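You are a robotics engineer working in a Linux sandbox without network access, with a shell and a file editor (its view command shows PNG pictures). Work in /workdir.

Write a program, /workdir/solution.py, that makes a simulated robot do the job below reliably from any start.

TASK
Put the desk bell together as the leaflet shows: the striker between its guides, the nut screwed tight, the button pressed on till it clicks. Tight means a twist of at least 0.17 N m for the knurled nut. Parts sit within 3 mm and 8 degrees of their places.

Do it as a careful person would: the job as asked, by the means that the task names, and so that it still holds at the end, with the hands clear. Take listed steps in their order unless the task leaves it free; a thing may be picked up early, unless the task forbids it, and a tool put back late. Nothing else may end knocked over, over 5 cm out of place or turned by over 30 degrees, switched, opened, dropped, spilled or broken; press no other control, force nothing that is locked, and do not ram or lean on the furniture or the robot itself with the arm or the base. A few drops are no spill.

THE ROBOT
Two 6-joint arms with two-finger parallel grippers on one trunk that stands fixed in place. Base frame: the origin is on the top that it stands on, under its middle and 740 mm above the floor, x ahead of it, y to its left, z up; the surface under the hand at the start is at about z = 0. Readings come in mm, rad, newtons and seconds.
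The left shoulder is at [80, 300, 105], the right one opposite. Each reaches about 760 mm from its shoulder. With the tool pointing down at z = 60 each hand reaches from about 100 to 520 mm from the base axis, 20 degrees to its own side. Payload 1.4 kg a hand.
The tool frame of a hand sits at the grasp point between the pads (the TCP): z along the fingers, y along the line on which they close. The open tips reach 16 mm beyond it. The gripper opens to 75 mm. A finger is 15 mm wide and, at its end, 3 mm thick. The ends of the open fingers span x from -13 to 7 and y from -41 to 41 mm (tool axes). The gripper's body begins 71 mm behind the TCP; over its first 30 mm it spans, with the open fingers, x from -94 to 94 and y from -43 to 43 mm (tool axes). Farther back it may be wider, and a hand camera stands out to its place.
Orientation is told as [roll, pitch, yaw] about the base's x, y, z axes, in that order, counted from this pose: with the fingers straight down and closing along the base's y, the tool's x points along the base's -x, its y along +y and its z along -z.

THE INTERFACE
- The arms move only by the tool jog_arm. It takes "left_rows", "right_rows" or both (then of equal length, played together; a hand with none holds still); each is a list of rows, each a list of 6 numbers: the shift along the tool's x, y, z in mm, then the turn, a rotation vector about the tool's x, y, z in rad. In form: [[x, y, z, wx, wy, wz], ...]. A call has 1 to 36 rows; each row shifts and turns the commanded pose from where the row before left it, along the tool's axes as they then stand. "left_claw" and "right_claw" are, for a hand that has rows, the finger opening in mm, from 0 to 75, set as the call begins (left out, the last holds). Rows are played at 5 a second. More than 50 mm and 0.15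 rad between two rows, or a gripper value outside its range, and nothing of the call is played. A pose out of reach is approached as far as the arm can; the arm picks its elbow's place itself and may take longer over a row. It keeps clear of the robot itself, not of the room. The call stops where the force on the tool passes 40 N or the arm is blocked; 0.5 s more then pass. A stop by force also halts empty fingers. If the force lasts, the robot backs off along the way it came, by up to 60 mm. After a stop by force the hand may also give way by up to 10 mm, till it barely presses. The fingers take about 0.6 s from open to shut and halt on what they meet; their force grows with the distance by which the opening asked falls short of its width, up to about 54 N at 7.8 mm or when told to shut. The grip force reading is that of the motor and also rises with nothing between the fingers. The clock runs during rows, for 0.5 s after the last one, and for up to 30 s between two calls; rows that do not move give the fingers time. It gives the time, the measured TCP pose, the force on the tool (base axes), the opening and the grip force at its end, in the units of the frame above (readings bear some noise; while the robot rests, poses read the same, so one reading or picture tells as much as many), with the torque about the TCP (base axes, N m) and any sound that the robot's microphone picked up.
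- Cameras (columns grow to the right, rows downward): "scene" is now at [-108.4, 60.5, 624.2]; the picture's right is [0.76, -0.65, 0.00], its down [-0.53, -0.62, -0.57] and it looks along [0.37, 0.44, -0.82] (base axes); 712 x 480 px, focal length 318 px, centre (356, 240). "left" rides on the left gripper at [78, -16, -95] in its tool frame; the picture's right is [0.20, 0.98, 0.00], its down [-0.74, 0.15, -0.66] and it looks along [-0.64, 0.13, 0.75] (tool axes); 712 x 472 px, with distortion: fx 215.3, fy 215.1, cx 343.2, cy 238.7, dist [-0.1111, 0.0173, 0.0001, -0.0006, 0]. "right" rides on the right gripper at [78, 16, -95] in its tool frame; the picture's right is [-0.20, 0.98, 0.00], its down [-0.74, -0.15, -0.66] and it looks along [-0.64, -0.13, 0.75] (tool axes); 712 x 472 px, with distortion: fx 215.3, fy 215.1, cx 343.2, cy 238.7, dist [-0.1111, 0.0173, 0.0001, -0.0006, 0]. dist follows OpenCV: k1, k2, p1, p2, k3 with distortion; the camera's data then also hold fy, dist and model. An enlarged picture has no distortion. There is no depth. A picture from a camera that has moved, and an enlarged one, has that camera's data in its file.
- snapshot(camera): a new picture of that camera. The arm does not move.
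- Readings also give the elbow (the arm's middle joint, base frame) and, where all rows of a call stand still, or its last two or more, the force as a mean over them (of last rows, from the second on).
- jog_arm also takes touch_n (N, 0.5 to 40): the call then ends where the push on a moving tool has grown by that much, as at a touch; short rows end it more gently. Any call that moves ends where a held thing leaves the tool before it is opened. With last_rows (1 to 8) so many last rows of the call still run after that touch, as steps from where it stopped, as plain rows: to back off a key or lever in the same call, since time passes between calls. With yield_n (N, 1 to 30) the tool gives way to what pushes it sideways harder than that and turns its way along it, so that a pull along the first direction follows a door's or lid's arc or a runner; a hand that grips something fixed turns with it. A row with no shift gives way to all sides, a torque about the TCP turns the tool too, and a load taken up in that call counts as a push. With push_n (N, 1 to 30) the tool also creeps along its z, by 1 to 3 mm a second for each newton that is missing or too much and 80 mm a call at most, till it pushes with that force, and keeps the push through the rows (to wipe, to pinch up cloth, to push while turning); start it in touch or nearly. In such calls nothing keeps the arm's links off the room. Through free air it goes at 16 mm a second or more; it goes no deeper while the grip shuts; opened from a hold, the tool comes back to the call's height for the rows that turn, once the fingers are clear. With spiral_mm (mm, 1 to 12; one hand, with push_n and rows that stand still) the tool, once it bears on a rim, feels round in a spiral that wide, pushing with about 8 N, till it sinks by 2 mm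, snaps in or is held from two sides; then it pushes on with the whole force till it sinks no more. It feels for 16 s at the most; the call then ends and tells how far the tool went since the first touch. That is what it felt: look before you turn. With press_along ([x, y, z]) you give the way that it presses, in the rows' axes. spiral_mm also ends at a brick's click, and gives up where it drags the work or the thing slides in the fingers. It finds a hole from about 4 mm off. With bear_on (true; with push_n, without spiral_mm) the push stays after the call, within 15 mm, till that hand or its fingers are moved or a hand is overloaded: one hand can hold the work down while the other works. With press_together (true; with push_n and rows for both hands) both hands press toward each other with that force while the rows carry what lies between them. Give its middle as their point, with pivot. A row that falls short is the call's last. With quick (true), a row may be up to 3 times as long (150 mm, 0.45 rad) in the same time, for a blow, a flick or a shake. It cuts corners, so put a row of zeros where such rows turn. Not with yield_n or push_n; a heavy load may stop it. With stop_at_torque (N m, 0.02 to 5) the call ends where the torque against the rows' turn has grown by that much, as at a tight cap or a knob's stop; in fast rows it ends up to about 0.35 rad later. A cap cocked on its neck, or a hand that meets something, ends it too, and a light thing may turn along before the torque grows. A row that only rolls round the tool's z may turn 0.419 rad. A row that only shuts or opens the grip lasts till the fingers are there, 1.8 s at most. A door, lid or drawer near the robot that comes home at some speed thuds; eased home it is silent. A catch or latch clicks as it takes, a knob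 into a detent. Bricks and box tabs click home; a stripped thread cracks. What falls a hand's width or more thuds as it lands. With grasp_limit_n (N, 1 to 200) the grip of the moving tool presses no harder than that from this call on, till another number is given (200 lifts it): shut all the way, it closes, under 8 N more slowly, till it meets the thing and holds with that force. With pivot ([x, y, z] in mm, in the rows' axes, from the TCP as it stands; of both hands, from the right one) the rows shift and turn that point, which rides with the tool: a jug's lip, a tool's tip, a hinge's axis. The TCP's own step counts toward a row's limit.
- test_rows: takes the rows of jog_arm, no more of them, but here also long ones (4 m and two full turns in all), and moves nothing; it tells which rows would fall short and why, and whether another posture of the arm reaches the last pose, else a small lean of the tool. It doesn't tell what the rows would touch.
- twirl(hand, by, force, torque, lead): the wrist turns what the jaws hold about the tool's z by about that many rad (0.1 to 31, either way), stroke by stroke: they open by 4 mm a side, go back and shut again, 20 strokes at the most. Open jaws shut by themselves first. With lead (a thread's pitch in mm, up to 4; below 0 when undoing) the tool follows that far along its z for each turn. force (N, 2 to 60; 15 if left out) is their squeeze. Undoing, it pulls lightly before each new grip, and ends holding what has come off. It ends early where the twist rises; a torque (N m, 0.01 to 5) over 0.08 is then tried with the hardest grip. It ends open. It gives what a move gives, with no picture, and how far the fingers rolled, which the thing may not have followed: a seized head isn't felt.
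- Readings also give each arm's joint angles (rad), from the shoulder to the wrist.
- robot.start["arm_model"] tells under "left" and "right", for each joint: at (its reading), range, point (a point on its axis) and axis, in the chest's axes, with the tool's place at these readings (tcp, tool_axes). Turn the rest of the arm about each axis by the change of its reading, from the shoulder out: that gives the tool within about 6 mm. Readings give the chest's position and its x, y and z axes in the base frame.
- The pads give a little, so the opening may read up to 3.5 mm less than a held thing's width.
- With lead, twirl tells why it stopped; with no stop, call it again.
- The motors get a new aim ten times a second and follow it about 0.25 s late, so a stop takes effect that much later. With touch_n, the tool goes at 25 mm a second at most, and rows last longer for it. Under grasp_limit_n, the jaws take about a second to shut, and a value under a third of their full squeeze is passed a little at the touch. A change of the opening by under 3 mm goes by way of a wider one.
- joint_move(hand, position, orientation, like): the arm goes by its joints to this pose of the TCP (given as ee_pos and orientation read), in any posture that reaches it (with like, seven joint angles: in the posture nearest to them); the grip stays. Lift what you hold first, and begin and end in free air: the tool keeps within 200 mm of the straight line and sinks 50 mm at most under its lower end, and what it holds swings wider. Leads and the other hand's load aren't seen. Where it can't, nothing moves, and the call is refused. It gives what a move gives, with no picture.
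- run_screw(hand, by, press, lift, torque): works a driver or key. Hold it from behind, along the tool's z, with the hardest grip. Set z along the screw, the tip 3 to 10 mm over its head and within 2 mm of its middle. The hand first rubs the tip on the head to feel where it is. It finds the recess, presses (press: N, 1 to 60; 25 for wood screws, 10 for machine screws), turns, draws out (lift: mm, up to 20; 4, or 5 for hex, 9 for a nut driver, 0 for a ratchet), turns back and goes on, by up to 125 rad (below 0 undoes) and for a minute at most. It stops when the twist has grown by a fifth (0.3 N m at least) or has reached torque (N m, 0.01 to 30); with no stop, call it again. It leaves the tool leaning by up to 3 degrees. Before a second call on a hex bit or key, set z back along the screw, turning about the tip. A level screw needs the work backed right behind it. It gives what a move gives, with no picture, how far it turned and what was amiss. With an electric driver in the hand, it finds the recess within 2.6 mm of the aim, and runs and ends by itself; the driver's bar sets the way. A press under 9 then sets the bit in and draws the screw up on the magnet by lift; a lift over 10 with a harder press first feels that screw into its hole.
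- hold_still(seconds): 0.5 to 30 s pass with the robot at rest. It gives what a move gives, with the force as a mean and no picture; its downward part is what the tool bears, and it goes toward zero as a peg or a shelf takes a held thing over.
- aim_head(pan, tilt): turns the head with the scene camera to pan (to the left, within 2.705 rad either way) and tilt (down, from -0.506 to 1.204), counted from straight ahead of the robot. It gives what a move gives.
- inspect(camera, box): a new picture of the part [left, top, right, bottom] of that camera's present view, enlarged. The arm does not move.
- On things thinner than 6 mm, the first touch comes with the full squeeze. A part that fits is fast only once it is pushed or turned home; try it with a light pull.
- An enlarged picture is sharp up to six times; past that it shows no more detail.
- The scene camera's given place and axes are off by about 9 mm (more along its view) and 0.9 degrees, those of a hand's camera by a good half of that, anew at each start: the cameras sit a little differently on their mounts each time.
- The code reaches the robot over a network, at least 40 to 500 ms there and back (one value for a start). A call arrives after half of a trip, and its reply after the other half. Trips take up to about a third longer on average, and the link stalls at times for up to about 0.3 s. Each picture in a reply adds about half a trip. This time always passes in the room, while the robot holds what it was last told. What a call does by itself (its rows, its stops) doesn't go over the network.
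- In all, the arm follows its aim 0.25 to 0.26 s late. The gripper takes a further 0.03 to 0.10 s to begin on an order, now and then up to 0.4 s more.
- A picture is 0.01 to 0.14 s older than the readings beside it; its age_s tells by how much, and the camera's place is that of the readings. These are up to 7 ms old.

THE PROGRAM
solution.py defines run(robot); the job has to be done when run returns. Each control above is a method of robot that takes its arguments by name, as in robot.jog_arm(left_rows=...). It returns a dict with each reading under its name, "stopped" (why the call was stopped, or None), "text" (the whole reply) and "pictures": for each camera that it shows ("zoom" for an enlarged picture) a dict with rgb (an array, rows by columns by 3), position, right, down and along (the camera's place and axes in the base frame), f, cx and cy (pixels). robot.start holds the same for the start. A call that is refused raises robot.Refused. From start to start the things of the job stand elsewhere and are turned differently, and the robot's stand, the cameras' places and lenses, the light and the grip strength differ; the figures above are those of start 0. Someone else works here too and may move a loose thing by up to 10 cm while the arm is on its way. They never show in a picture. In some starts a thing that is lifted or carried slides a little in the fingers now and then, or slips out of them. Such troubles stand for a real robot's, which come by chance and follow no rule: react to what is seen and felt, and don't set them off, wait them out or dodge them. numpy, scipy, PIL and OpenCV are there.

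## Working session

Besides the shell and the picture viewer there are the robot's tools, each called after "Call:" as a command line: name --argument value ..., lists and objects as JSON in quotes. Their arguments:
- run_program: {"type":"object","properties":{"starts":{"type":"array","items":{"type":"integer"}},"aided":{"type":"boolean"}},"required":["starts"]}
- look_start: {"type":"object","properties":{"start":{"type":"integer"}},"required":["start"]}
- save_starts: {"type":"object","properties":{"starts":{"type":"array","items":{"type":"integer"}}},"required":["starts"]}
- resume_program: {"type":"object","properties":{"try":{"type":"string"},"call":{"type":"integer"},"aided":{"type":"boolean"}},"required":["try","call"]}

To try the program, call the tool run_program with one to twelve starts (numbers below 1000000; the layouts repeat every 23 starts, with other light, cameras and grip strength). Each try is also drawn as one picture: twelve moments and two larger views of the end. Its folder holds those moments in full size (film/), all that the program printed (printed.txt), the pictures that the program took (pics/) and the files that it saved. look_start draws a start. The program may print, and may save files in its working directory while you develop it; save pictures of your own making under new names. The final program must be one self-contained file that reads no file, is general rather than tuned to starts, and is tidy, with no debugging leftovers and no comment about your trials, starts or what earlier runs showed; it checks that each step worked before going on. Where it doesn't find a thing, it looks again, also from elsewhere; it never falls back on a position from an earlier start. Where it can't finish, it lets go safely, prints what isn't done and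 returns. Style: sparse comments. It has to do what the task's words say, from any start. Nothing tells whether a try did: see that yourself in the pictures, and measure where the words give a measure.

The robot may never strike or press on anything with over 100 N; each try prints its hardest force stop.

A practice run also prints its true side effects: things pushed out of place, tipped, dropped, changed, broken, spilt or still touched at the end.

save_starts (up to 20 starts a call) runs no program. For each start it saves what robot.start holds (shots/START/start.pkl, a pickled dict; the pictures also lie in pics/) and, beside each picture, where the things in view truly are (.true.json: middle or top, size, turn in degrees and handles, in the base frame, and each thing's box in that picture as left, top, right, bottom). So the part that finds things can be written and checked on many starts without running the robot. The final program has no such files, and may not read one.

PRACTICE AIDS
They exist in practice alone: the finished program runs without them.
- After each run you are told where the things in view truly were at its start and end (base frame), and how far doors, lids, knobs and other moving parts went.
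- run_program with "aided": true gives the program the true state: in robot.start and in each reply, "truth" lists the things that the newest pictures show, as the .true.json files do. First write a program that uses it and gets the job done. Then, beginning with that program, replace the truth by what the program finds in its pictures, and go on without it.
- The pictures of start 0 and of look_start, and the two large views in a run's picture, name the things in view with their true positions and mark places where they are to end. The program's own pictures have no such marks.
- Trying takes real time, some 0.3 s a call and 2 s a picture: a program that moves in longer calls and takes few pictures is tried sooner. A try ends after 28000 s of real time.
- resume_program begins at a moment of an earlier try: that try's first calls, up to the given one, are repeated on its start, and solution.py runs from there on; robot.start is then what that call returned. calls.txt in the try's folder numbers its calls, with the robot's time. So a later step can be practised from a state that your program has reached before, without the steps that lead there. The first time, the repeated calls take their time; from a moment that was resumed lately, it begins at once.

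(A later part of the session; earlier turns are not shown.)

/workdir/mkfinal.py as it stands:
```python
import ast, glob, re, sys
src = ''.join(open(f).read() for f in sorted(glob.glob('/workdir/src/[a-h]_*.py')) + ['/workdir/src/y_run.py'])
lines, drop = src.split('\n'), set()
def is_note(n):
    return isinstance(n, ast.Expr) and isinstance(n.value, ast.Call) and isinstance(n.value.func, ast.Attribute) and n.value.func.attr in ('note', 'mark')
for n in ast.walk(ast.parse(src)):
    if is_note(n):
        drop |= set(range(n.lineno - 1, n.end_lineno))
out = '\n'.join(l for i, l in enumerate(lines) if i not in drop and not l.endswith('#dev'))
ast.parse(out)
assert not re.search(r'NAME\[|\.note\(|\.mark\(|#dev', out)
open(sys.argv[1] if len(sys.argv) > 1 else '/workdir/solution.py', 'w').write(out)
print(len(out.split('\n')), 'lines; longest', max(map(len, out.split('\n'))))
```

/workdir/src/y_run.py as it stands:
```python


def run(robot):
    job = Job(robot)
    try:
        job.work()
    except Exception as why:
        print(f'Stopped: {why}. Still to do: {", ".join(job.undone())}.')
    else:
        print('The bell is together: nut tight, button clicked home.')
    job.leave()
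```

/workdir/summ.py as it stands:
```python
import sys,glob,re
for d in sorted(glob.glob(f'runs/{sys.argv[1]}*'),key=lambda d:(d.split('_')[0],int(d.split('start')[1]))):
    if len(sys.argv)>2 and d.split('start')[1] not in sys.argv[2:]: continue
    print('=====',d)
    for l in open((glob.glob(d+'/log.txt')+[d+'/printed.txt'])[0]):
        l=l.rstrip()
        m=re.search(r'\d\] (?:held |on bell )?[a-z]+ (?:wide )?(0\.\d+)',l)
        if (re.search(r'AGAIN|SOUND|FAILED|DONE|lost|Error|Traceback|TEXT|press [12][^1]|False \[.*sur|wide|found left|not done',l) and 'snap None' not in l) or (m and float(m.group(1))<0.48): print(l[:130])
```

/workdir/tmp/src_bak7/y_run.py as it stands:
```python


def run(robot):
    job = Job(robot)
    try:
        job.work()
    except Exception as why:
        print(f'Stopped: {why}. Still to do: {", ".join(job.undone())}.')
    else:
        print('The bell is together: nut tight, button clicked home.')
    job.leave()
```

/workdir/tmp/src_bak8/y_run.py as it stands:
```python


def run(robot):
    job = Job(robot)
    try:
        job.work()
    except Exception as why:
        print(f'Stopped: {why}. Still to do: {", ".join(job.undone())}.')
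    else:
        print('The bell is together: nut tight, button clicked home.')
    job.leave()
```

Call:
run_program --starts '[448,449,450,451,452,453,454,455,456,457,458,459]'

```text
start 448: the program ran to its end; ended at 768 s after 525 calls; force stops 0; side effects: none; picture: runs/071_start448/film.png
truly, at the start (base frame, mm): bell foot middle [421.0, 333.0, 28.0], turned -166.0 degrees; bell striker middle [278.0, 403.0, 8.0], turned -177.0 degrees; bell spacer middle [422.0, 522.0, 11.0], turned -174.0 degrees; bell gong middle [289.0, 193.0, 14.0], turned 55.0 degrees; bell plunger middle [625.0, 449.0, 36.0], turned -168.0 degrees; knurled nut middle [212.0, 389.0, 5.0], turned -33.0 degrees; bell button middle [166.0, 196.0, 6.0], turned -71.0 degrees; bell leaflet middle [470.0, 96.0, 133.0], turned -129.0 degrees; bell parts board middle [577.0, 440.0, 13.0], turned -168.0 degrees
truly, at the end (base frame, mm): bell foot middle [418.0, 329.0, 28.0], turned -168.0 degrees; bell striker middle [410.0, 328.0, 20.0], turned -173.0 degrees; bell spacer middle [418.0, 329.0, 28.0], turned -174.0 degrees; bell gong middle [418.0, 329.0, 31.0], turned 80.0 degrees; bell plunger middle [418.0, 329.0, 48.0], turned 137.0 degrees; knurled nut middle [418.0, 329.0, 50.0], turned -6.0 degrees; bell button middle [418.0, 329.0, 75.0], turned 29.0 degrees; bell leaflet middle [470.0, 96.0, 133.0], turned -129.0 degrees; bell parts board middle [577.0, 440.0, 13.0], turned -168.0 degrees
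DONE

start 449: the program ran to its end; ended at 915 s after 528 calls; force stops 0; side effects: none; picture: runs/071_start449/film.png
truly, at the start (base frame, mm): bell foot middle [285.0, 145.0, 28.0], turned 62.0 degrees; bell striker middle [249.0, 495.0, 8.0], turned 167.0 degrees; bell spacer middle [583.0, 450.0, 11.0], turned 129.0 degrees; fibre washer middle [384.0, 399.0, 16.0], turned -129.0 degrees; bell gong middle [259.0, 322.0, 14.0], turned 5.0 degrees; bell plunger middle [447.0, 476.0, 36.0], turned -129.0 degrees; knurled nut middle [151.0, 196.0, 5.0], turned -159.0 degrees; bell button middle [101.0, 123.0, 6.0], turned 105.0 degrees; bell parts board middle [416.0, 438.0, 13.0], turned -129.0 degrees; bell leaflet middle [485.0, 40.0, 133.0], turned -139.0 degrees
truly, at the end (base frame, mm): bell foot middle [284.0, 145.0, 28.0], turned 60.0 degrees; bell striker middle [288.0, 152.0, 20.0], turned 59.0 degrees; bell gong middle [285.0, 145.0, 31.0], turned -131.0 degrees; bell plunger middle [284.0, 145.0, 48.0], turned 91.0 degrees; knurled nut middle [284.0, 145.0, 50.0], turned 74.0 degrees; bell button middle [285.0, 145.0, 75.0], turned 43.0 degrees; bell leaflet middle [485.0, 40.0, 133.0], turned -139.0 degrees; bell parts board middle [417.0, 438.0, 13.0], turned -130.0 degrees
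DONE

start 450: the program ran to its end; ended at 744 s after 508 calls; force stops 0; side effects: none; picture: runs/071_start450/film.png
truly, at the start (base frame, mm): bell foot middle [229.0, 451.0, 28.0], turned 60.0 degrees; bell striker middle [348.0, 485.0, 8.0], turned -7.0 degrees; bell spacer middle [418.0, 269.0, 11.0], turned -23.0 degrees; bell gong middle [372.0, 354.0, 14.0], turned -14.0 degrees; bell plunger middle [468.0, 630.0, 36.0], turned -103.0 degrees; knurled nut middle [229.0, 332.0, 5.0], turned 110.0 degrees; bell button middle [190.0, 258.0, 6.0], turned 109.0 degrees; bell parts board middle [456.0, 582.0, 13.0], turned -103.0 degrees
truly, at the end (base frame, mm): bell foot middle [227.0, 452.0, 28.0], turned 47.0 degrees; bell striker middle [232.0, 457.0, 20.0], turned 42.0 degrees; bell spacer middle [227.0, 453.0, 28.0], turned 89.0 degrees; bell gong middle [227.0, 453.0, 31.0], turned 46.0 degrees; bell plunger middle [227.0, 452.0, 48.0], turned -180.0 degrees; knurled nut middle [227.0, 452.0, 50.0], turned 40.0 degrees; bell button middle [227.0, 452.0, 75.0], turned -132.0 degrees; bell parts board middle [458.0, 584.0, 13.0], turned -104.0 degrees
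DONE

start 451: the program ran to its end; ended at 883 s after 610 calls; force stops 0; side effects: none; picture: runs/071_start451/film.png
truly, at the start (base frame, mm): bell foot middle [112.0, 118.0, 28.0], turned -159.0 degrees; bell striker middle [1.0, 240.0, 8.0], turned 149.0 degrees; bell spacer middle [103.0, 468.0, 11.0], turned 17.0 degrees; fibre washer middle [244.0, 266.0, 16.0], turned -74.0 degrees; bell gong middle [224.0, 23.0, 14.0], turned 39.0 degrees; bell plunger middle [217.0, 362.0, 36.0], turned -74.0 degrees; knurled nut middle [143.0, 23.0, 5.0], turned 119.0 degrees; bell button middle [101.0, -37.0, 6.0], turned 113.0 degrees; bell leaflet middle [436.0, 237.0, 133.0], turned -101.0 degrees; bell parts board middle [230.0, 315.0, 13.0], turned -74.0 degrees; printer hood middle [215.0, -550.0, 40.0], turned -90.0 degrees
truly, at the end (base frame, mm): bell foot middle [112.0, 118.0, 28.0], turned -161.0 degrees; fibre washer middle [112.0, 118.0, 41.0], turned -71.0 degrees; bell gong middle [111.0, 118.0, 31.0], turned 97.0 degrees; bell plunger middle [112.0, 118.0, 48.0], turned -80.0 degrees; knurled nut middle [112.0, 118.0, 50.0], turned -176.0 degrees; bell button middle [112.0, 118.0, 75.0], turned 133.0 degrees; printer hood middle [215.0, -550.0, 40.0], turned -90.0 degrees; bell parts board middle [232.0, 315.0, 13.0], turned -76.0 degrees; bell leaflet middle [436.0, 237.0, 133.0], turned -101.0 degrees
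DONE

start 452: the program ran to its end; ended at 798 s after 515 calls; force stops 0; side effects: none; picture: runs/071_start452/film.png
truly, at the start (base frame, mm): bell foot middle [343.0, 260.0, 28.0], turned -42.0 degrees; bell striker middle [214.0, 327.0, 8.0], turned -77.0 degrees; bell spacer middle [321.0, 358.0, 11.0], turned 49.0 degrees; fibre washer middle [444.0, 340.0, 16.0], turned -118.0 degrees; bell gong middle [170.0, 142.0, 14.0], turned 120.0 degrees; bell plunger middle [492.0, 428.0, 36.0], turned -118.0 degrees; knurled nut middle [226.0, 255.0, 5.0], turned -114.0 degrees; bell button middle [70.0, 99.0, 6.0], turned 84.0 degrees; bell parts board middle [468.0, 384.0, 13.0], turned -118.0 degrees; bell leaflet middle [547.0, 172.0, 133.0], turned -131.0 degrees
truly, at the end (base frame, mm): bell foot middle [342.0, 258.0, 28.0], turned -44.0 degrees; bell spacer middle [342.0, 258.0, 28.0], turned 107.0 degrees; fibre washer middle [343.0, 258.0, 41.0], turned -76.0 degrees; bell gong middle [343.0, 258.0, 31.0], turned 55.0 degrees; bell plunger middle [342.0, 258.0, 48.0], turned 121.0 degrees; knurled nut middle [342.0, 258.0, 50.0], turned -48.0 degrees; bell button middle [343.0, 258.0, 75.0], turned -172.0 degrees; bell leaflet middle [547.0, 172.0, 133.0], turned -131.0 degrees; bell parts board middle [471.0, 386.0, 13.0], turned -120.0 degrees
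DONE

start 453: the program ran to its end; ended at 794 s after 525 calls; force stops 0; side effects: none; picture: runs/071_start453/film.png
truly, at the start (base frame, mm): bell foot middle [423.0, 288.0, 28.0], turned 134.0 degrees; bell striker middle [326.0, 339.0, 8.0], turned -80.0 degrees; bell spacer middle [410.0, 406.0, 11.0], turned 54.0 degrees; fibre washer middle [523.0, 378.0, 16.0], turned -121.0 degrees; bell gong middle [281.0, 100.0, 14.0], turned -28.0 degrees; bell plunger middle [574.0, 462.0, 36.0], turned -121.0 degrees; knurled nut middle [258.0, 337.0, 5.0], turned 150.0 degrees; bell button middle [120.0, 234.0, 6.0], turned 64.0 degrees; bell parts board middle [548.0, 420.0, 13.0], turned -121.0 degrees; bell leaflet middle [524.0, 91.0, 133.0], turned -127.0 degrees
truly, at the end (base frame, mm): bell foot middle [420.0, 287.0, 28.0], turned 133.0 degrees; bell striker middle [415.0, 293.0, 20.0], turned 130.0 degrees; bell spacer middle [421.0, 287.0, 28.0], turned -62.0 degrees; fibre washer middle [421.0, 287.0, 41.0], turned 128.0 degrees; bell gong middle [421.0, 288.0, 31.0], turned -85.0 degrees; knurled nut middle [420.0, 287.0, 50.0], turned 29.0 degrees; bell button middle [420.0, 288.0, 75.0], turned -31.0 degrees; bell leaflet middle [524.0, 91.0, 133.0], turned -127.0 degrees; bell parts board middle [548.0, 420.0, 13.0], turned -121.0 degrees
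DONE

start 454: the program ran to its end; ended at 787 s after 595 calls; force stops 0; side effects: none; picture: runs/071_start454/film.png
truly, at the start (base frame, mm): bell foot middle [363.0, 373.0, 28.0], turned 7.0 degrees; bell striker middle [251.0, 495.0, 8.0], turned -136.0 degrees; bell spacer middle [320.0, 581.0, 11.0], turned 171.0 degrees; fibre washer middle [456.0, 446.0, 16.0], turned -152.0 degrees; bell gong middle [298.0, 224.0, 14.0], turned 15.0 degrees; bell plunger middle [544.0, 493.0, 36.0], turned -152.0 degrees; knurled nut middle [257.0, 400.0, 5.0], turned -118.0 degrees; bell button middle [278.0, 316.0, 6.0], turned -167.0 degrees; bell parts board middle [500.0, 470.0, 13.0], turned -152.0 degrees
truly, at the end (base frame, mm): bell foot middle [363.0, 373.0, 28.0], turned 4.0 degrees; bell striker middle [370.0, 373.0, 20.0], turned 0.0 degrees; bell spacer middle [362.0, 373.0, 28.0], turned 38.0 degrees; fibre washer middle [363.0, 373.0, 41.0], turned 58.0 degrees; bell gong middle [363.0, 373.0, 31.0], turned -84.0 degrees; bell plunger middle [362.0, 373.0, 48.0], turned 126.0 degrees; knurled nut middle [363.0, 373.0, 50.0], turned 116.0 degrees; bell button middle [362.0, 373.0, 75.0], turned 132.0 degrees; bell parts board middle [500.0, 470.0, 13.0], turned -152.0 degrees; bell leaflet middle [577.0, 122.0, 133.0], turned -137.0 degrees
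DONE

start 455: the program ran to its end; ended at 760 s after 514 calls; force stops 0; side effects: none; picture: runs/071_start455/film.png
truly, at the start (base frame, mm): bell foot middle [284.0, 239.0, 28.0], turned -50.0 degrees; bell striker middle [174.0, 290.0, 8.0], turned -14.0 degrees; bell spacer middle [333.0, 399.0, 11.0], turned -106.0 degrees; fibre washer middle [376.0, 315.0, 16.0], turned -140.0 degrees; bell gong middle [187.0, 137.0, 14.0], turned 99.0 degrees; bell plunger middle [453.0, 379.0, 36.0], turned -140.0 degrees; knurled nut middle [120.0, 212.0, 5.0], turned 175.0 degrees; bell button middle [104.0, 120.0, 6.0], turned 22.0 degrees; bell parts board middle [415.0, 347.0, 13.0], turned -140.0 degrees; bell leaflet middle [504.0, 59.0, 133.0], turned -130.0 degrees
truly, at the end (base frame, mm): bell foot middle [283.0, 240.0, 28.0], turned -52.0 degrees; bell spacer middle [283.0, 240.0, 28.0], turned 121.0 degrees; fibre washer middle [283.0, 241.0, 41.0], turned 111.0 degrees; bell gong middle [283.0, 240.0, 31.0], turned 49.0 degrees; bell plunger middle [283.0, 240.0, 48.0], turned -79.0 degrees; knurled nut middle [283.0, 240.0, 50.0], turned 58.0 degrees; bell button middle [283.0, 240.0, 75.0], turned -28.0 degrees; bell parts board middle [415.0, 348.0, 13.0], turned -140.0 degrees; bell leaflet middle [504.0, 59.0, 133.0], turned -130.0 degrees
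DONE

start 456: the program ran to its end; ended at 801 s after 570 calls; force stops 0; side effects: none; picture: runs/071_start456/film.png
truly, at the start (base frame, mm): bell foot middle [388.0, 360.0, 28.0], turned 60.0 degrees; bell striker middle [292.0, 490.0, 8.0], turned -35.0 degrees; bell spacer middle [202.0, 369.0, 11.0], turned 25.0 degrees; fibre washer middle [551.0, 398.0, 16.0], turned -137.0 degrees; bell gong middle [342.0, 260.0, 14.0], turned -44.0 degrees; bell plunger middle [625.0, 465.0, 36.0], turned -137.0 degrees; knurled nut middle [279.0, 387.0, 5.0], turned 124.0 degrees; bell button middle [123.0, 390.0, 6.0], turned -112.0 degrees
truly, at the end (base frame, mm): bell foot middle [387.0, 360.0, 28.0], turned 56.0 degrees; bell striker middle [391.0, 366.0, 20.0], turned 51.0 degrees; bell spacer middle [387.0, 360.0, 28.0], turned 53.0 degrees; bell gong middle [387.0, 360.0, 31.0], turned 5.0 degrees; bell plunger middle [387.0, 360.0, 48.0], turned 137.0 degrees; knurled nut middle [387.0, 360.0, 50.0], turned 26.0 degrees; bell button middle [386.0, 360.0, 75.0], turned -6.0 degrees; bell parts board middle [586.0, 431.0, 13.0], turned -137.0 degrees; bell leaflet middle [618.0, 180.0, 133.0], turned -131.0 degrees
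DONE

start 457: the program ran to its end; ended at 714 s after 514 calls; force stops 0; side effects: none; picture: runs/071_start457/film.png
truly, at the start (base frame, mm): bell foot middle [273.0, 225.0, 28.0], turned -17.0 degrees; bell spacer middle [572.0, 474.0, 11.0], turned 84.0 degrees; fibre washer middle [398.0, 291.0, 16.0], turned -135.0 degrees; bell gong middle [250.0, 92.0, 14.0], turned -46.0 degrees; bell plunger middle [468.0, 361.0, 36.0], turned -135.0 degrees; knurled nut middle [116.0, 151.0, 5.0], turned -142.0 degrees; bell button middle [201.0, 153.0, 6.0], turned -126.0 degrees; bell parts board middle [433.0, 327.0, 13.0], turned -135.0 degrees; bell leaflet middle [520.0, 99.0, 133.0], turned -135.0 degrees
truly, at the end (base frame, mm): bell foot middle [272.0, 225.0, 28.0], turned -19.0 degrees; fibre washer middle [272.0, 225.0, 41.0], turned 101.0 degrees; bell gong middle [271.0, 225.0, 31.0], turned 58.0 degrees; bell plunger middle [272.0, 225.0, 48.0], turned 111.0 degrees; knurled nut middle [272.0, 225.0, 50.0], turned -50.0 degrees; bell button middle [272.0, 225.0, 75.0], turned -3.0 degrees; bell parts board middle [434.0, 326.0, 13.0], turned -136.0 degrees; bell leaflet middle [520.0, 99.0, 133.0], turned -135.0 degrees
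DONE

start 458: the program ran to its end; ended at 787 s after 506 calls; force stops 0; side effects: none; picture: runs/071_start458/film.png
truly, at the start (base frame, mm): bell foot middle [311.0, 268.0, 28.0], turned 136.0 degrees; bell striker middle [356.0, 585.0, 8.0], turned -26.0 degrees; bell spacer middle [264.0, 363.0, 11.0], turned -169.0 degrees; fibre washer middle [471.0, 441.0, 16.0], turned -143.0 degrees; bell gong middle [330.0, 452.0, 14.0], turned 163.0 degrees; bell plunger middle [551.0, 501.0, 36.0], turned -143.0 degrees; knurled nut middle [355.0, 347.0, 5.0], turned 81.0 degrees; bell button middle [195.0, 292.0, 6.0], turned -112.0 degrees; bell parts board middle [511.0, 471.0, 13.0], turned -143.0 degrees
truly, at the end (base frame, mm): bell foot middle [310.0, 268.0, 28.0], turned 134.0 degrees; bell striker middle [306.0, 273.0, 20.0], turned 131.0 degrees; bell spacer middle [310.0, 268.0, 28.0], turned -118.0 degrees; fibre washer middle [310.0, 268.0, 41.0], turned -110.0 degrees; bell gong middle [310.0, 268.0, 31.0], turned 11.0 degrees; bell plunger middle [310.0, 268.0, 48.0], turned 122.0 degrees; knurled nut middle [310.0, 268.0, 50.0], turned 117.0 degrees; bell button middle [310.0, 268.0, 75.0], turned -60.0 degrees; bell leaflet middle [488.0, 156.0, 133.0], turned -128.0 degrees; bell parts board middle [512.0, 472.0, 13.0], turned -143.0 degrees
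DONE

start 459: the program ran to its end; ended at 1241 s after 725 calls; force stops 0; side effects: none; picture: runs/071_start459/film.png
truly, at the start (base frame, mm): bell foot middle [430.0, 633.0, 28.0], turned 26.0 degrees; bell striker middle [342.0, 380.0, 8.0], turned 75.0 degrees; bell spacer middle [261.0, 423.0, 11.0], turned 35.0 degrees; fibre washer middle [491.0, 336.0, 16.0], turned -123.0 degrees; bell gong middle [270.0, 297.0, 14.0], turned 64.0 degrees; knurled nut middle [230.0, 161.0, 5.0], turned -53.0 degrees; bell button middle [291.0, 180.0, 6.0], turned -136.0 degrees; bell parts board middle [519.0, 378.0, 13.0], turned -123.0 degrees
truly, at the end (base frame, mm): bell foot middle [431.0, 632.0, 28.0], turned 24.0 degrees; bell spacer middle [431.0, 633.0, 28.0], turned 157.0 degrees; bell gong middle [430.0, 632.0, 31.0], turned -6.0 degrees; knurled nut middle [431.0, 632.0, 50.0], turned 142.0 degrees; bell button middle [431.0, 632.0, 75.0], turned 25.0 degrees; bell parts board middle [520.0, 379.0, 13.0], turned -124.0 degrees
DONE
```

```bash
cd /workdir && python summ.py 071 | cut -c1-200; for d in runs/071_start*; do echo $d; awk '/beforebutton/{f=1} f' $d/log.txt | grep -E "entered|press|seated|AGAIN" | cut -c1-170; done
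```

```text
===== runs/071_start448
 165.1 [36] held striker wide 0.579 d [-0.29 -0.7  -1.32] [-1.05 -0.36  0.62] y 0.658 scale 0.990
 281.8 TEXT jog_arm ["left hand out of reach, approached as far as the arm can: row 1 (row 1: the arm can't take that pose from th
 291.2 [80] gong 0.452 True [288.49 189.27  -0.05] -0.001 moved [ 1.02  8.99 -0.05] sur 4.741 scale 0.984
DONE
===== runs/071_start449
DONE
===== runs/071_start450
DONE
===== runs/071_start451
  83.3 AGAIN the hand can not get over the foot
  96.7 found left spacer 0.781 [ 92.37 474.48  -0.  ] -0.001
 113.7 found left gong 0.564 [215.16  25.66   0.  ] 0.000
DONE
===== runs/071_start452
DONE
===== runs/071_start453
 292.5 [75] gong 0.471 True [263.88  96.51   0.03] -0.000 moved [-15.23  -4.67   0.03] sur 1.067 scale 1.008
DONE
===== runs/071_start454
 111.5 AGAIN the striker has to be gripped anew
DONE
===== runs/071_start455
DONE
===== runs/071_start456
  84.2 found left button 0.851 [138.37 384.79  -0.  ] 0.000
 285.4 [77] gong 0.465 True [357.03 259.88  -0.02] -0.000 moved [-2.65 -3.76 -0.02] sur 0.509 scale 0.995
DONE
===== runs/071_start457
 229.3 [57] held washer 0.448 d [0.16 0.15 0.18] [ 0.86 -0.16  0.  ] y -0.277 scale 1.002
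 229.3 [58] held washer wide 0.662 d [ 1.   -0.01  1.24] [ 4.72 -1.56  0.  ] y -0.126 scale 1.012
 257.9 [70] gong 0.363 False [251.5   94.31   0.  ] 0.000 moved [0. 0. 0.] sur 6.992 scale 0.947
 646.5 [150] button 0.314 False [200.77 152.09  -0.03] 135.000 moved [0. 0. 0.] sur 1.857 scale 1.026
 646.5 [151] button 0.282 False [200.77 152.09  -0.03] 135.000 moved [0. 0. 0.] sur 1.857 scale 0.913
 646.5 AGAIN the button is not where it was
 654.9 found left button 0.841 [191.17  85.11   0.  ] 0.000
DONE
===== runs/071_start458
 233.6 [55] held washer 0.298 d [-0.61 -0.01 -0.91] [ 0.26  0.17 -0.  ] y 0.449 scale 0.992
 233.6 [56] held washer wide 0.619 d [1.07 0.54 1.06] [ 6.24 -0.47  0.  ] y -0.112 scale 1.012
DONE
===== runs/071_start459
 312.1 aside [-1.43 -0.52] gap 0.019 lean [ 0.09 -0.24]
DONE
runs/071_start448
 752.4 entered [ 0.9   0.5  -5.57] [-3.2, 0.6, 0.4]
 754.5 press 6 [-0.5, 0.7, 2.6] [ 0.2   0.53 71.12] False
 755.6 press 11 [0.1, 0.1, 8.5] [-0.15  0.29 68.8 ] True
runs/071_start449
 897.4 entered [ 0.18  0.23 -5.98] [-1.4, -0.1, 0.0]
 900.0 press 6 [1.3, -0.6, 2.6] [-0.68  0.1  71.06] False
 901.4 press 11 [0.3, 0.1, 9.0] [-1.54 -0.85 69.63] True
runs/071_start450
 729.5 entered [-0.99  0.55 -6.29] [-0.3, -0.8, 1.1]
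 731.5 press 6 [-0.3, -1.1, 2.6] [-0.18  0.23 71.35] False
 732.5 press 11 [0.8, 0.4, 8.6] [ 0.29  1.44 69.95] True
runs/071_start451
 868.2 entered [ 0.13 -0.47 -6.86] [-1.0, 1.0, -0.1]
runs/071_start452
 782.8 entered [-0.44 -0.3  -7.27] [-2.8, -0.1, 0.7]
runs/071_start453
 780.0 entered [ 0.5  -0.06 -6.44] [-4.2, 2.2, 0.3]
runs/071_start454
 772.4 entered [-0.69 -0.11 -5.83] [-2.7, 0.0, -0.3]
 774.3 press 6 [1.7, -0.6, 4.0] [-1.28  0.57 70.47] False
 775.2 press 11 [0.1, 1.4, 9.4] [-0.6   1.06 69.29] True
runs/071_start455
 744.0 entered [-0.93 -0.03 -6.58] [-1.4, 0.1, 0.9]
 746.1 press 6 [0.5, 0.5, 3.5] [-0.22 -1.65 69.64] False
 747.2 press 11 [-0.3, 0.4, 8.6] [ 1.04 -1.4  68.89] True
runs/071_start456
 785.8 entered [-0.77  0.62 -5.71] [-3.2, -1.0, -0.1]
 787.8 press 6 [-0.5, -0.1, 3.8] [-1.29 -0.25 71.12] True
runs/071_start457
 646.5 AGAIN the button is not where it was
 699.8 entered [-0.42 -0.13 -5.94] [-0.8, 0.9, -0.2]
 701.7 press 6 [-0.4, 0.6, 1.4] [ 0.01  1.9  70.7 ] False
 702.7 press 11 [0.7, -0.3, 7.0] [-0.33  2.34 69.34] True
runs/071_start458
 770.9 entered [ 0.47  1.06 -6.31] [-1.3, 0.9, 0.3]
 773.2 press 6 [0.1, 0.7, 3.1] [ 0.04 -0.04 71.02] False
 774.4 press 11 [1.4, 0.2, 9.1] [-0.24 -1.51 69.72] True
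runs/071_start459
1221.7 entered [-0.51 -0.38 -3.62] [-1.9, -2.4, 0.1]
1224.3 press 6 [0.4, -1.1, 2.8] [ 0.08 -1.45 71.78] False
1225.7 press 11 [2.2, 2.4, 9.9] [-0.43 -0.66 69.33] True
```

```bash
cd /workdir && python mkfinal.py tmp/final.py && sed -n 1,400p tmp/final.py; awk 'length>130{print FILENAME": "FNR": "length}' tmp/final.py | wc -l; python -m pyflakes tmp/final.py 2>&1 | head
```

```text
1908 lines; longest 152
"""Puts the desk bell together with the left arm.

Parts are found by matching their outlines, from the head first and then from the hand. Each close look also
corrects a model of the arm's errors, so that a held part can be lined up with the post to half a millimetre.
"""
import contextlib
import copy
import itertools
import re

import cv2
import numpy as np
from scipy.spatial.transform import Rotation as Rot

PI = np.pi
UP = np.array([0.0, 0.0, 1.0])
DOWN = np.diag([-1.0, 1.0, -1.0])


class Failed(Exception):
    """The job can't be finished."""


    """A step has to be begun anew."""


def rot(v):
    return cv2.Rodrigues(np.asarray(v, float).reshape(3, 1))[0]


def rotvec(R):
    return Rot.from_matrix(R).as_rotvec()


def pose(R, p):
    T = np.eye(4)
    T[:3, :3], T[:3, 3] = R, p
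    return T


def inv(T):
    return pose(T[:3, :3].T, -T[:3, :3].T @ T[:3, 3])


def apply(T, P):
    return np.asarray(P, float) @ T[:3, :3].T + T[:3, 3]


def unit(v):
    return np.asarray(v, float) / np.linalg.norm(v)


def shifted(T, d):
    return pose(T[:3, :3], T[:3, 3] + d)


def upright(p=(0, 0, 0), yaw=0.0):
    return pose(rot(UP * yaw), p)


def turned(T, turn, point):
    """The pose turned about a point; both are given in the frame that it stands in."""
    R = rot(turn)
    return pose(R, point - R @ point) @ T


def yaw_of(T):
    return np.arctan2(T[1, 0], T[0, 0])


def lean_of(T):
    return np.arccos(np.clip(T[2, 2], -1, 1))


def wrap(a):
    return (a + PI) % (2 * PI) - PI


def read_pose(r):
    return pose(Rot.from_euler('xyz', r['left_orientation']).as_matrix() @ DOWN, r['left_ee_pos'])


def camera_pose(pic):
    return pose(Rot.from_matrix(np.c_[pic['right'], pic['down'], pic['along']]).as_matrix(), pic['position'])


class Chain:
    """The left arm's six joints, from the model that the robot gives."""

    def __init__(self, start):
        m, live = start['arm_model']['left'], [0, 1, 3, 4, 5, 6]
        C, c = np.array(start['chest axes'], float).T, np.array(start['chest position'], float)
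        self.q0 = np.array(m['at'])[live]
        self.lo, self.hi = np.array(m['range'])[live].T
        self.axes = np.array([unit(C @ m['axis'][j]) for j in live])
        self.points = np.array([C @ m['point'][j] + c for j in live])
        self.T0 = pose(Rot.from_matrix(C @ np.array(m['tool_axes']).T).as_matrix(), C @ m['tcp'] + c)
        T, _, p = self.frames(np.array([0, 0, 1, 1, 1, 0]) * PI / 2)
        wrist = np.array([p[5, 0], p[5, 1], p[4, 2]])
        self.base, self.level, self.wrist = p[0, :2], T[:3, :3], apply(inv(T), wrist)
        flat = [x[0] - p[0, 0] + 1j * x[2] for x in (p[1], p[2], p[3], wrist)]
        self.shoulder, (self.upper, self.fore, self.neck) = flat[0], np.diff(flat)

    def frames(self, q):
        R, p = np.eye(3), np.zeros(3)
        axes, points = [], []
        for a, o, d in zip(self.axes, self.points, q - self.q0):
            axes.append(R @ a)
            points.append(R @ o + p)
            S = rot(a * d)
            R, p = R @ S, p + R @ (o - S @ o)
        return pose(R, p) @ self.T0, np.array(axes), np.array(points)

    def fk(self, q):
        return self.frames(q)[0]

    def jacobian(self, q, X):
        _, axes, points = self.frames(q)
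        return np.vstack([np.cross(axes, X - points).T, axes.T])

    def weight(self, q):
        """Rough torque of gravity on each joint, N m."""
        T, axes, p = self.frames(q)
        centres = np.array([(p[1] + p[2]) / 2, (p[2] + p[3]) / 2, p[4], p[5], apply(T, [-35, 0, -110])])
        mass = np.array([1.4, 1.0, 0.45, 0.4, 0.8]) * (np.arange(1, 6) >= np.arange(6)[:, None])
        moment = mass @ centres - mass.sum(1)[:, None] * p
        return 0.00981 * (moment[:, 0] * axes[:, 1] - moment[:, 1] * axes[:, 0])

    def rough(self, T):
        """Joint angles for a tool pose, elbow up; None where the arm is too short."""
        w = apply(T, self.wrist)
        d = w[:2] - self.base
        az = np.arctan2(d[1], d[0])
        E = rot(-az * UP) @ T[:3, :3] @ self.level.T
        pitch, roll = np.arctan2(E[0, 2], E[2, 2]), np.arcsin(np.clip(-E[1, 2], -1, 1))
        v = np.hypot(*d) + 1j * w[2] - self.neck * np.exp(-1j * pitch) - self.shoulder
        a, b = abs(self.upper), abs(self.fore)
        c = (a * a + abs(v) ** 2 - b * b) / (2 * a * abs(v))
        if abs(c) >= 0.995:
            return None
        upper = a * np.exp(1j * (np.angle(v) + np.arccos(c)))
        q2, q23 = np.angle(self.upper / upper), np.angle(self.fore / (v - upper))
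        return np.array([-az, q2, q23 - q2 + PI / 2, pitch - q23 + PI / 2, roll + PI / 2, np.arctan2(E[1, 0], E[1, 1])])

    def solve(self, T, q=None):
        q = self.rough(T) if q is None else q
        if q is None:
            raise Again('a pose is out of reach')
        for _ in range(3):
            A = self.fk(q)
            gap = np.r_[T[:3, 3] - A[:3, 3], rotvec(T[:3, :3] @ A[:3, :3].T)]
            q = q + np.linalg.lstsq(self.jacobian(q, A[:3, 3]), gap, rcond=1e-5)[0]
        return q

    def polar(self, p):
        d = p[:2] - self.base
        return np.hypot(*d), np.arctan2(d[1], d[0])

    def outward(self, p):
        return unit(np.r_[p[:2] - self.base, 0])


class Lathe:
    """A solid of revolution: (radius, height, sharp) corners, running out, up and in."""

    def __init__(self, corners, at=(0, 0, 0), step=0.5):
        p = np.array(corners, float)
        self.r, self.z, self.sharp = p.T
        self.at = np.array(at, float)
        d = np.roll(p[:, :2], -1, 0) - p[:, :2]
        self.length = np.maximum(np.hypot(*d.T), 1e-6)
        self.d = d / self.length[:, None]
        self.n = np.c_[self.d[:, 1], -self.d[:, 0]]
        count = (2 * PI * self.r / step).astype(int)
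        self.ring = np.repeat(np.arange(len(p)), count)
        self.angle = np.concatenate([(np.arange(k) + 0.37 * i % 1) * 2 * PI / max(k, 1) for i, k in enumerate(count)])
        count = np.round(self.length / step).astype(int) * (self.r + np.roll(self.r, -1) > 0) * (abs(self.n[:, 0]) > 0.05)
        self.wall = np.repeat(np.arange(len(p)), count)
        self.share = np.concatenate([(np.arange(k) + 0.5) / max(k, 1) for k in count])
        self.z0 = self.z.min() - 0.3
        grid = np.zeros((int((self.z.max() - self.z0) * 10) + 5, int(self.r.max() * 10) + 5), np.uint8)
        cv2.fillPoly(grid, [np.int32(np.c_[self.r, self.z - self.z0] * 160)], 1, shift=4)
        self.grid = cv2.erode(grid, np.ones((3, 3), np.uint8)).astype(bool)

    def edges(self, eye):
        eye = eye - self.at
        rho, phi, h = np.hypot(eye[0], eye[1]) + 1e-6, np.arctan2(eye[1], eye[0]), eye[2]
        i, t = self.ring, self.angle
        a, b = (n[:, 0] * (rho * np.cos(t) - self.r[i]) + n[:, 1] * (h - self.z[i]) > 0 for n in (self.n[i - 1], self.n[i]))
        keep = (a != b) | (a & (self.sharp[i] > 0))
        i, t, j = i[keep], t[keep] + phi, self.wall
        c = (self.n[j, 0] * self.r[j] - self.n[j, 1] * (h - self.z[j])) / (self.n[j, 0] * rho)
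        keep = abs(c) < 1
        j, s, u = np.tile(j[keep], 2), np.tile(self.share[keep], 2), phi + np.r_[np.arccos(c[keep]), -np.arccos(c[keep])]
        k, s, w = np.r_[i, j], np.r_[np.zeros(len(i)), s * self.length[j]], np.r_[t, u]
        r, z = self.r[k] + s * self.d[k, 0], self.z[k] + s * self.d[k, 1]
        along = np.r_[np.c_[-np.sin(t), np.cos(t), 0 * t], np.c_[self.d[j, 0] * np.cos(u), self.d[j, 0] * np.sin(u), self.d[j, 1]]]
        return np.c_[r * np.cos(w), r * np.sin(w), z] + self.at, along

    def holds(self, X):
        X = X - self.at.astype(np.float32)
        i = np.clip((X[..., 2] - self.z0) * 10 + 0.5, 0, self.grid.shape[0] - 1).astype(np.int32)
        j = np.minimum(np.hypot(X[..., 0], X[..., 1]) * 10 + 0.5, self.grid.shape[1] - 1).astype(np.int32)
        return self.grid[i, j]


class Wire:
    """Straight edges along the given runs of corners, and a test for what lies inside their solid."""

    def __init__(self, runs, holds=lambda X: np.zeros(X.shape[:-1], bool), step=0.5):
        P, D = [], []
        for run in runs:
            for a, b in zip(run, run[1:]):
                k = max(1, int(np.linalg.norm(np.subtract(b, a)) / step))
                P.append(a + np.outer((np.arange(k) + 0.5) / k, np.subtract(b, a)))
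                D.append(np.tile(unit(np.subtract(b, a)), (k, 1)))
        self.P, self.D, self.holds = np.concatenate(P), np.concatenate(D), holds

    def edges(self, eye):
        return self.P, self.D


class Screen:
    """A lifted solid that only hides what lies behind it."""

    def __init__(self, solid, lift):
        self.holds = lambda X: solid.holds(X - np.float32(UP * lift))

    def edges(self, eye):
        return np.zeros((2, 0, 3))


class Posed:
    """A solid at another pose."""

    def __init__(self, solid, T):
        self.solid, self.T, self.back = solid, T, np.float32(inv(T))

    def edges(self, eye):
        P, D = self.solid.edges(apply(self.back, eye))
        return apply(self.T, P), D @ self.T[:3, :3].T

    def holds(self, X):
        return self.solid.holds(X @ self.back[:3, :3].T + self.back[:3, 3])


def rectangle(x0, x1, y0, y1, z):
    return [(x0, y0, z), (x1, y0, z), (x1, y1, z), (x0, y1, z), (x0, y0, z)]


MARCH = np.r_[np.arange(0.4, 8, 0.6), np.arange(8, 60, 1.5), np.arange(60, 135, 3)].astype(np.float32)


def outline(solids, eye, hiding=()):
    """Edge points and their directions as seen from eye; hiding lists (solids, pose in this frame) in the way."""
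    P, D = (np.concatenate(x) for x in zip(*(s.edges(eye) for s in solids)))
    ray = eye - P
    ray /= np.linalg.norm(ray, axis=1, keepdims=True)
    X = (P[:, None] + ray[:, None] * MARCH[:, None]).astype(np.float32)
    # Edges seen end-on are thinned, so that their points don't crowd in the picture.
    hidden = np.arange(len(P)) * 0.618 % 1 > 2 * np.linalg.norm(np.cross(D, ray), axis=1)
    for group, T in [(solids, np.eye(4))] + list(hiding):
        Y = (X - T[:3, 3].astype(np.float32)) @ T[:3, :3].astype(np.float32)
        for s in group:
            hidden |= s.holds(Y).any(1)
    return P[~hidden], D[~hidden]


class View:
    """A picture without distortion; poses given to its methods are in its camera's frame."""

    def __init__(self, pic):
        self.rgb, self.f, self.c = pic['rgb'], pic['f'], np.array([pic['cx'], pic['cy']]) - 0.5
        self.size = np.array(self.rgb.shape[1::-1])
        x = np.sqrt(self.rgb.astype(np.float32) + 6)
        x *= 10 / np.percentile(x[::8, ::8], 75)
        self.img = cv2.GaussianBlur(x @ np.float32([[.3, 1.1, .5], [.5, -1.1, .5], [.2, 0, -1]]), (0, 0), 0.8)
        self.evidence = {}

    def pixel(self, X):
        return self.c + self.f * X[..., :2] / np.maximum(X[..., 2:], 1.0)

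    def draw(self, solids, T, hiding=(), margin=2):
        back = inv(T)
        P, D = outline(solids, back[:3, 3], [(s, back @ H) for s, H in hiding])
        u = self.pixel(apply(T, P))
        d = self.pixel(apply(T, P + 0.1 * D)) - u
        n = np.c_[d[:, 1], -d[:, 0]] / (np.linalg.norm(d, axis=1, keepdims=True) + 1e-9)
        ok = ((u > margin) & (u < self.size - 1 - margin)).all(1)
        return P[ok], u[ok], n[ok]

    def probe(self, u, n, reach):
        """Offset along n and strength of the likeliest edge within reach pixels."""
        s = np.arange(-reach - 2, reach + 3, dtype=np.float32)
        line = 0
        for side in (-2, -1, 0, 1, 2):
            g = np.float32((u + side * np.c_[-n[:, 1], n[:, 0]])[:, None] + n[:, None] * s[:, None])
            line = line + cv2.remap(self.img, g[..., 0], g[..., 1], cv2.INTER_LINEAR, borderMode=cv2.BORDER_REPLICATE) / 5
        g = np.linalg.norm(line[:, 2:] - line[:, :-2], axis=2) / 2
        mid = g[:, 1:-1]
        peak = (mid >= g[:, :-2]) & (mid > g[:, 2:])
        k = np.argmax(peak * mid / (mid + 0.15) * np.exp(-0.5 * (s[2:-2] / (0.8 * reach)) ** 2), 1)
        i = np.arange(len(u))
        a, b, c = g[i, k], g[i, k + 1], g[i, k + 2]
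        return s[2:-2][k] + np.clip(0.5 * (a - c) / np.minimum(a - 2 * b + c, -1e-6), -0.5, 0.5), b * peak[i, k]

    def refine(self, solids, T, lean=0.01, spin=1e-3, hiding=(), reaches=(6, 4, 3, 2, 2)):
        """The pose that lays the outline on the picture's edges, and the share of the outline that meets one."""
        first, W = T, 1 / np.r_[30, 30, 30, lean, lean, spin] ** 2
        for reach in reaches:
            P, u, n = self.draw(solids, T, hiding)
            if len(P) < 15:
                return T, 0.0
            off, g = self.probe(u, n, reach)
            goal, strong = (u * n).sum(1) + off, g ** 2 / (g ** 2 + 0.07 ** 2)
            for _ in range(4):
                X = apply(T, P)
                e = goal - (self.pixel(X) * n).sum(1)
                a = np.c_[n, -(n * X[:, :2]).sum(1) / X[:, 2]] * (self.f / X[:, 2:]) @ T[:3, :3]
                J = np.c_[a, np.cross(P, a)]
                w = 0.3 * strong / (1 + (e / (0.3 * reach)) ** 2) ** 2
                D = inv(T) @ first
                d = np.linalg.solve(J.T @ (J * w[:, None]) + np.diag(W), J.T @ (w * e) + W * np.r_[D[:3, 3], rotvec(D[:3, :3])])
                T = T @ pose(rot(d[3:]), d[:3])
        return T, float(np.sum(strong * np.exp(-0.5 * (e / 0.8) ** 2)) / max(len(P), 100))

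    def maps(self, k):
        """Edge evidence in twelve directions at 1/k size."""
        if k not in self.evidence:
            img = cv2.resize(self.img, None, fx=1 / k, fy=1 / k, interpolation=cv2.INTER_AREA)
            img = cv2.GaussianBlur(img, (0, 0), 0.5)
            gx, gy = cv2.Sobel(img, -1, 1, 0, scale=1 / 8), cv2.Sobel(img, -1, 0, 1, scale=1 / 8)
            xx, xy, yy = (gx * gx).sum(2), (gx * gy).sum(2), (gy * gy).sum(2)
            self.evidence[k] = []
            for a in np.arange(12) * PI / 12:
                c, s = np.float32(np.cos(a)), np.float32(np.sin(a))
                g = np.sqrt(np.maximum(c * c * xx + 2 * c * s * xy + s * s * yy, 0))
                g = np.maximum(g - 1.5 * np.sqrt(np.maximum(xx + yy - g * g, 0)), 0)
                g = g / (g + 0.12)
                self.evidence[k].append(cv2.GaussianBlur(g, (0, 0), 0.7) - 0.7 * cv2.GaussianBlur(g, (0, 0), 4))
        return self.evidence[k]

    def score(self, P, D, poses, k):
        """Mean edge evidence at points P with directions D, for each of many poses."""
        maps, R = np.array(self.maps(k)), poses[:, :3, :3].transpose(0, 2, 1)
        X = P @ R + poses[:, None, :3, 3]
        u = self.pixel(X)
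        d = self.pixel(X + 0.1 * D @ R) - u
        way = np.round(np.arctan2(-d[..., 0], d[..., 1]) * 12 / PI).astype(int) % 12
        u = np.round((u + 0.5) / k - 0.5).astype(int)
        v = np.clip(u, 0, np.array(maps.shape[:0:-1]) - 1)
        return (maps[way, v[..., 1], v[..., 0]] * (u == v).all(-1)).mean(1)

    def swivel(self, solids, T, point, step):
        """The pose turned about a point, by multiples of a step, until it best meets the picture's edges."""
        turns = np.array([T @ turned(np.eye(4), k * np.array(step), point) for k in range(-20, 21)])
        return turns[self.score(*outline(solids, inv(T)[:3, 3]), turns, 3).argmax()]

    def colours(self, u):
        """How much lighter, warmer and redder an outline is within than round it, and how warm it is round it."""
        masks = [np.zeros(self.rgb.shape[:2], np.uint8) for _ in range(3)]
        for mask, scale in zip(masks, (0.9, 1.3, 1.9)):
            cv2.fillConvexPoly(mask, cv2.convexHull(np.int32(u.mean(0) + (u - u.mean(0)) * scale)), 1)
        inner, outer = (np.log(np.median(np.r_[self.rgb[m], [[99, 99, 99]]], 0) + 8) for m in (masks[0] > 0, masks[2] > masks[1]))
        d = inner - outer
        return d.mean(), d[0] - d[2], d[0] - d[1], outer[0] - outer[2]

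    def seek(self, solids, guesses, span, hiding=(), best=3, k=3, least=-1.0):
        """Slides each guessed pose up to span mm across the picture; gives the best few poses."""
        R = int(np.clip(span * self.f / guesses[0][2, 3] / k, 2, 120))
        pad = 2 * R + 2
        maps = [cv2.copyMakeBorder(m, pad, pad, pad, pad, cv2.BORDER_CONSTANT, value=0.02) for m in self.maps(k)]
        found = []
        for T in guesses:
            P, u, n = self.draw(solids, T, hiding, margin=-R * k)
            if len(P) < 15:
                continue
            pick = np.linspace(0, len(u) - 1, min(len(u), 220)).astype(int)
            way = np.round(np.arctan2(n[pick, 1], n[pick, 0]) * 12 / PI).astype(int) % 12
            cells = np.round((u[pick] + 0.5) / k - 0.5).astype(int) + pad
            S = sum(maps[m][y - R:y + R + 1, x - R:x + R + 1] for (x, y), m in zip(cells, way)) / len(pick)
            depth = apply(T, P.mean(0))[2]
            for _ in range(2):
                y, x = np.unravel_index(S.argmax(), S.shape)
                found.append((S[y, x], shifted(T, np.array([x - R, y - R, 0]) * k * depth / self.f)))
                cv2.circle(S, (int(x), int(y)), 4, -1e3, -1)
        return [T for score, T in sorted(found, key=lambda c: -c[0])[:best] if score > least]

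    def find(self, solids, guesses, span, hiding=(), best=3, k=3, **freedom):
        tries = self.seek(solids, guesses, span, hiding, best, k) if span else guesses
        fits = [self.refine(solids, T, hiding=hiding, **freedom) for T in tries]
        return max(fits, key=lambda c: c[1], default=(guesses[0], 0.0))


def at_depths(T, point, scales):
    """The pose moved along the line of sight to one of its points."""
    return [shifted(T, apply(T, point) * (s - 1)) for s in scales]


24
python3.13: No module named pyflakes
```

```bash
cd /workdir; for d in runs/071_start*; do echo $d $(grep twists $d/log.txt | tail -1 | cut -c1-200); done; awk 'length>130{print FNR": "$0}' tmp/final.py
```

```text
runs/071_start448 644.1 twists [0, 0.01, 0.07, 0.1, 0.12, 0.2, 0.26, 0.32, 0.39, 0.48] [-5.0, -0.3, 19.9] 22.900
runs/071_start449 767.7 twists [0, 0.04, 0.07, 0.09, 0.08, 0.2, 0.24, 0.3, 0.35, 0.45] [-0.1, 0.1, 19.8] 23.600
runs/071_start450 618.6 twists [0, -0.04, 0.57] [-1.0, -2.3, 16.4] 23.000
runs/071_start451 763.5 twists [0, -0.07, 0.08, 0.07, 0.09, 0.05, 0.09, 0.09, 0.2, 0.27, 0.31, 0.36, 0.46] [0.7, -1.9, 21.3] 23.600
runs/071_start452 641.5 twists [0, -0.03, 0.08, 0.08, 0.05, 0.21, 0.26, 0.29, 0.43] [-2.5, 0.9, 16.4] 22.900
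runs/071_start453 649.4 twists [0, -0.04, 0.11, 0.06, 0.1, 0.11, 0.32, 0.37, 0.5] [-1.6, 0.2, 17.6] 23.500
runs/071_start454 679.2 twists [0, 0.02, 0.06, 0.04, 0.11, 0.13, 0.33, 0.34, 0.51] [-2.3, -0.5, 18.1] 23.400
runs/071_start455 635.2 twists [0, 0.03, 0.08, 0.1, 0.1, 0.16, 0.35, 0.45] [-3.5, 0.7, 17.2] 23.400
runs/071_start456 657.6 twists [0, -0.03, 0.23, 0.21, 0.46] [-4.3, -0.2, 20.4] 23.200
runs/071_start457 587.7 twists [0, 0.03, 0.11, 0.07, 0.11, 0.24, 0.26, 0.32, 0.43] [-2.9, 0.6, 17.6] 23.500
runs/071_start458 643.0 twists [0, 0.02, 0.06, 0.06, 0.1, 0.13, 0.3, 0.35, 0.38, 0.48] [-2.6, 0.0, 18.0] 22.900
runs/071_start459 1040.2 twists [0, 0.0, 0.08, 0.05, 0.11, 0.23, 0.23, 0.34, 0.42, 0.47] [-2.9, -4.2, 20.1] 23.800
198:         along = np.r_[np.c_[-np.sin(t), np.cos(t), 0 * t], np.c_[self.d[j, 0] * np.cos(u), self.d[j, 0] * np.sin(u), self.d[j, 1]]]
411:         return np.min([up, y - 0.1, np.maximum(2.7 + 0.178 * up, 0.415 * up - 3.8) - y, 6.7 - x, 0.8 * x + 4.4 + 0.62 * up], 0) > -margin
453: STRIKER = Part('striker', [tube(8.95, 4, 5.3), Lathe([(0, 0, 0), (5.5, 0, 0), (5.5, 13.2, 0), (4, 15.1, 1), (0, 15.1, 0)], HAMMER)],
456: WASHER = Part('washer', [Lathe([(5.37, 0, 0), (10.96, 0, 0), (10.96, 4.05, 1), (5.37, 4.05, 1)])], 11, 4, tips=-2.0, squeeze=12, seat=39, rest=14)
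457: GONG = Part('gong', [Lathe([(27.5, 0, 0), (29, 0, 0), (29, 7, 0), (28.9, 9, 0), (28.6, 11, 0), (28, 13, 0), (27.2, 15, 0), (26.1, 17, 0),
464: BUTTON = Part('button', [Lathe([(3.05, 0, 1), (8, 0, 1), (8, 9.65, 1), (5, 11.3, 0), (0, 12, 0), (0, 9, 0), (2.25, 9, 0), (2.25, 0.8, 1)])],
471: FALLS = {STRIKER: [*(Fallen(STRIKER, (0, s * 78.8, 90), (7.15, 0, 3), 7.55, 16, 18, 1.5, 20, [(4.5, s * 10.4, 15.1, 2), (-1, -s * 7, 4, 6)])
475:          WASHER: [Fallen(WASHER, (0, 0, 0), 2 * UP, 2, 11, 4, 0), Fallen(WASHER, (0, 0, 90), 2 * UP, 11, 11, 22, 7, 12, [(0, 0, 4, 10)])],
478:          BUTTON: [Fallen(BUTTON, (0, 0, 90), 5 * UP, 8, 8, 16, 3.5, 11, [(1, 0, 12, 4)]), Fallen(BUTTON, (0, 0, 180), 5 * UP, 7, 8, 12, 3)]}
885:                 ((6, 2, 16), (-6, 2, 16), (7, 6, -5), (-22, 6, -5), (7, 14, -30), (-20, 14, -30), (-42, 8, -30), (7, 18, -52), (-58, 10, -52))]
934:         """True joint angles for the pose lifted and taken up to out mm toward the middle of the arm's reach, leaning as the arm needs."""
1029:                 solids += [tube(NUT.radius, 9.6, 5.13, height)] if part is NUT and NUT in self.done else [Screen(s, height) for s in part.solids]
1039:         T, share = view.find(solids, at_depths(T, TIP, np.arange(0.79, 1.22, 0.015)), 16, best=6, lean=0.006, spin=0.006, reaches=(10, 6, 4, 3, 2, 2))
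1071:             facts = arm.q, arm.aim, seen, point[2], 0.003 if part is FOOT else 0.008 if part is part.whole else 0.02, T[:3, 2] if part is FOOT else None
1076:                 body.expect(part, np.r_[p[:2], p[2] if raised else 0 if stray or part is FOOT else W[2, 3]], 50, 2 if raised else 0.2)
1125:         """The held part's pose in a picture and the share of its outline seen; a wide fit allows for its having slid and swung."""
1128:             return fit[1] - min(0.3, *(np.linalg.norm((apply(D, point) - point) * [0.03, 0.03, 0.008]) + 0.5 * lean_of(D) for D in moves))
1202:             S += sum(0.2 * (mean(sides, 7, 1, 0, 5 * k) + mean(ends, 1, 9, 5 * k)) - 0.35 * mean(across, 31, 3, -25 * s, 8 * k) for k in (1, -1))
1277:             if share > least and whole and abs(size - 0.98) < 0.08 + 0.04 * stray and not self.hidden(C[:3, 3], apply(W, part.middle)):
1312:             if not self.found(part.whole) and all(np.linalg.norm((W - V)[:2, 3]) > self.berth(part, other) for other, V in self.places.items()):
1504:                 stances = (self.room.stance(upright(spot), release, 28, True, skip=[part]) for spot in self.free_spots(part)[:30:6])
1532:         gaps += [np.linalg.norm((spots - W[:3, 3])[:, :2], axis=1) - other.reach for other, W in self.places.items() if other is not part]
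1661:             if self.meeting(part) - apply(P, UP * part.entry)[2] > {PLUNGER: 4.5, BUTTON: 2.8}.get(part, 2.2) or last and part is BUTTON:
1887:         return steps + ['tighten the nut'] * (not self.tight) + ['click the button home'] * (not (BUTTON in self.done and self.arm.clicked))
```

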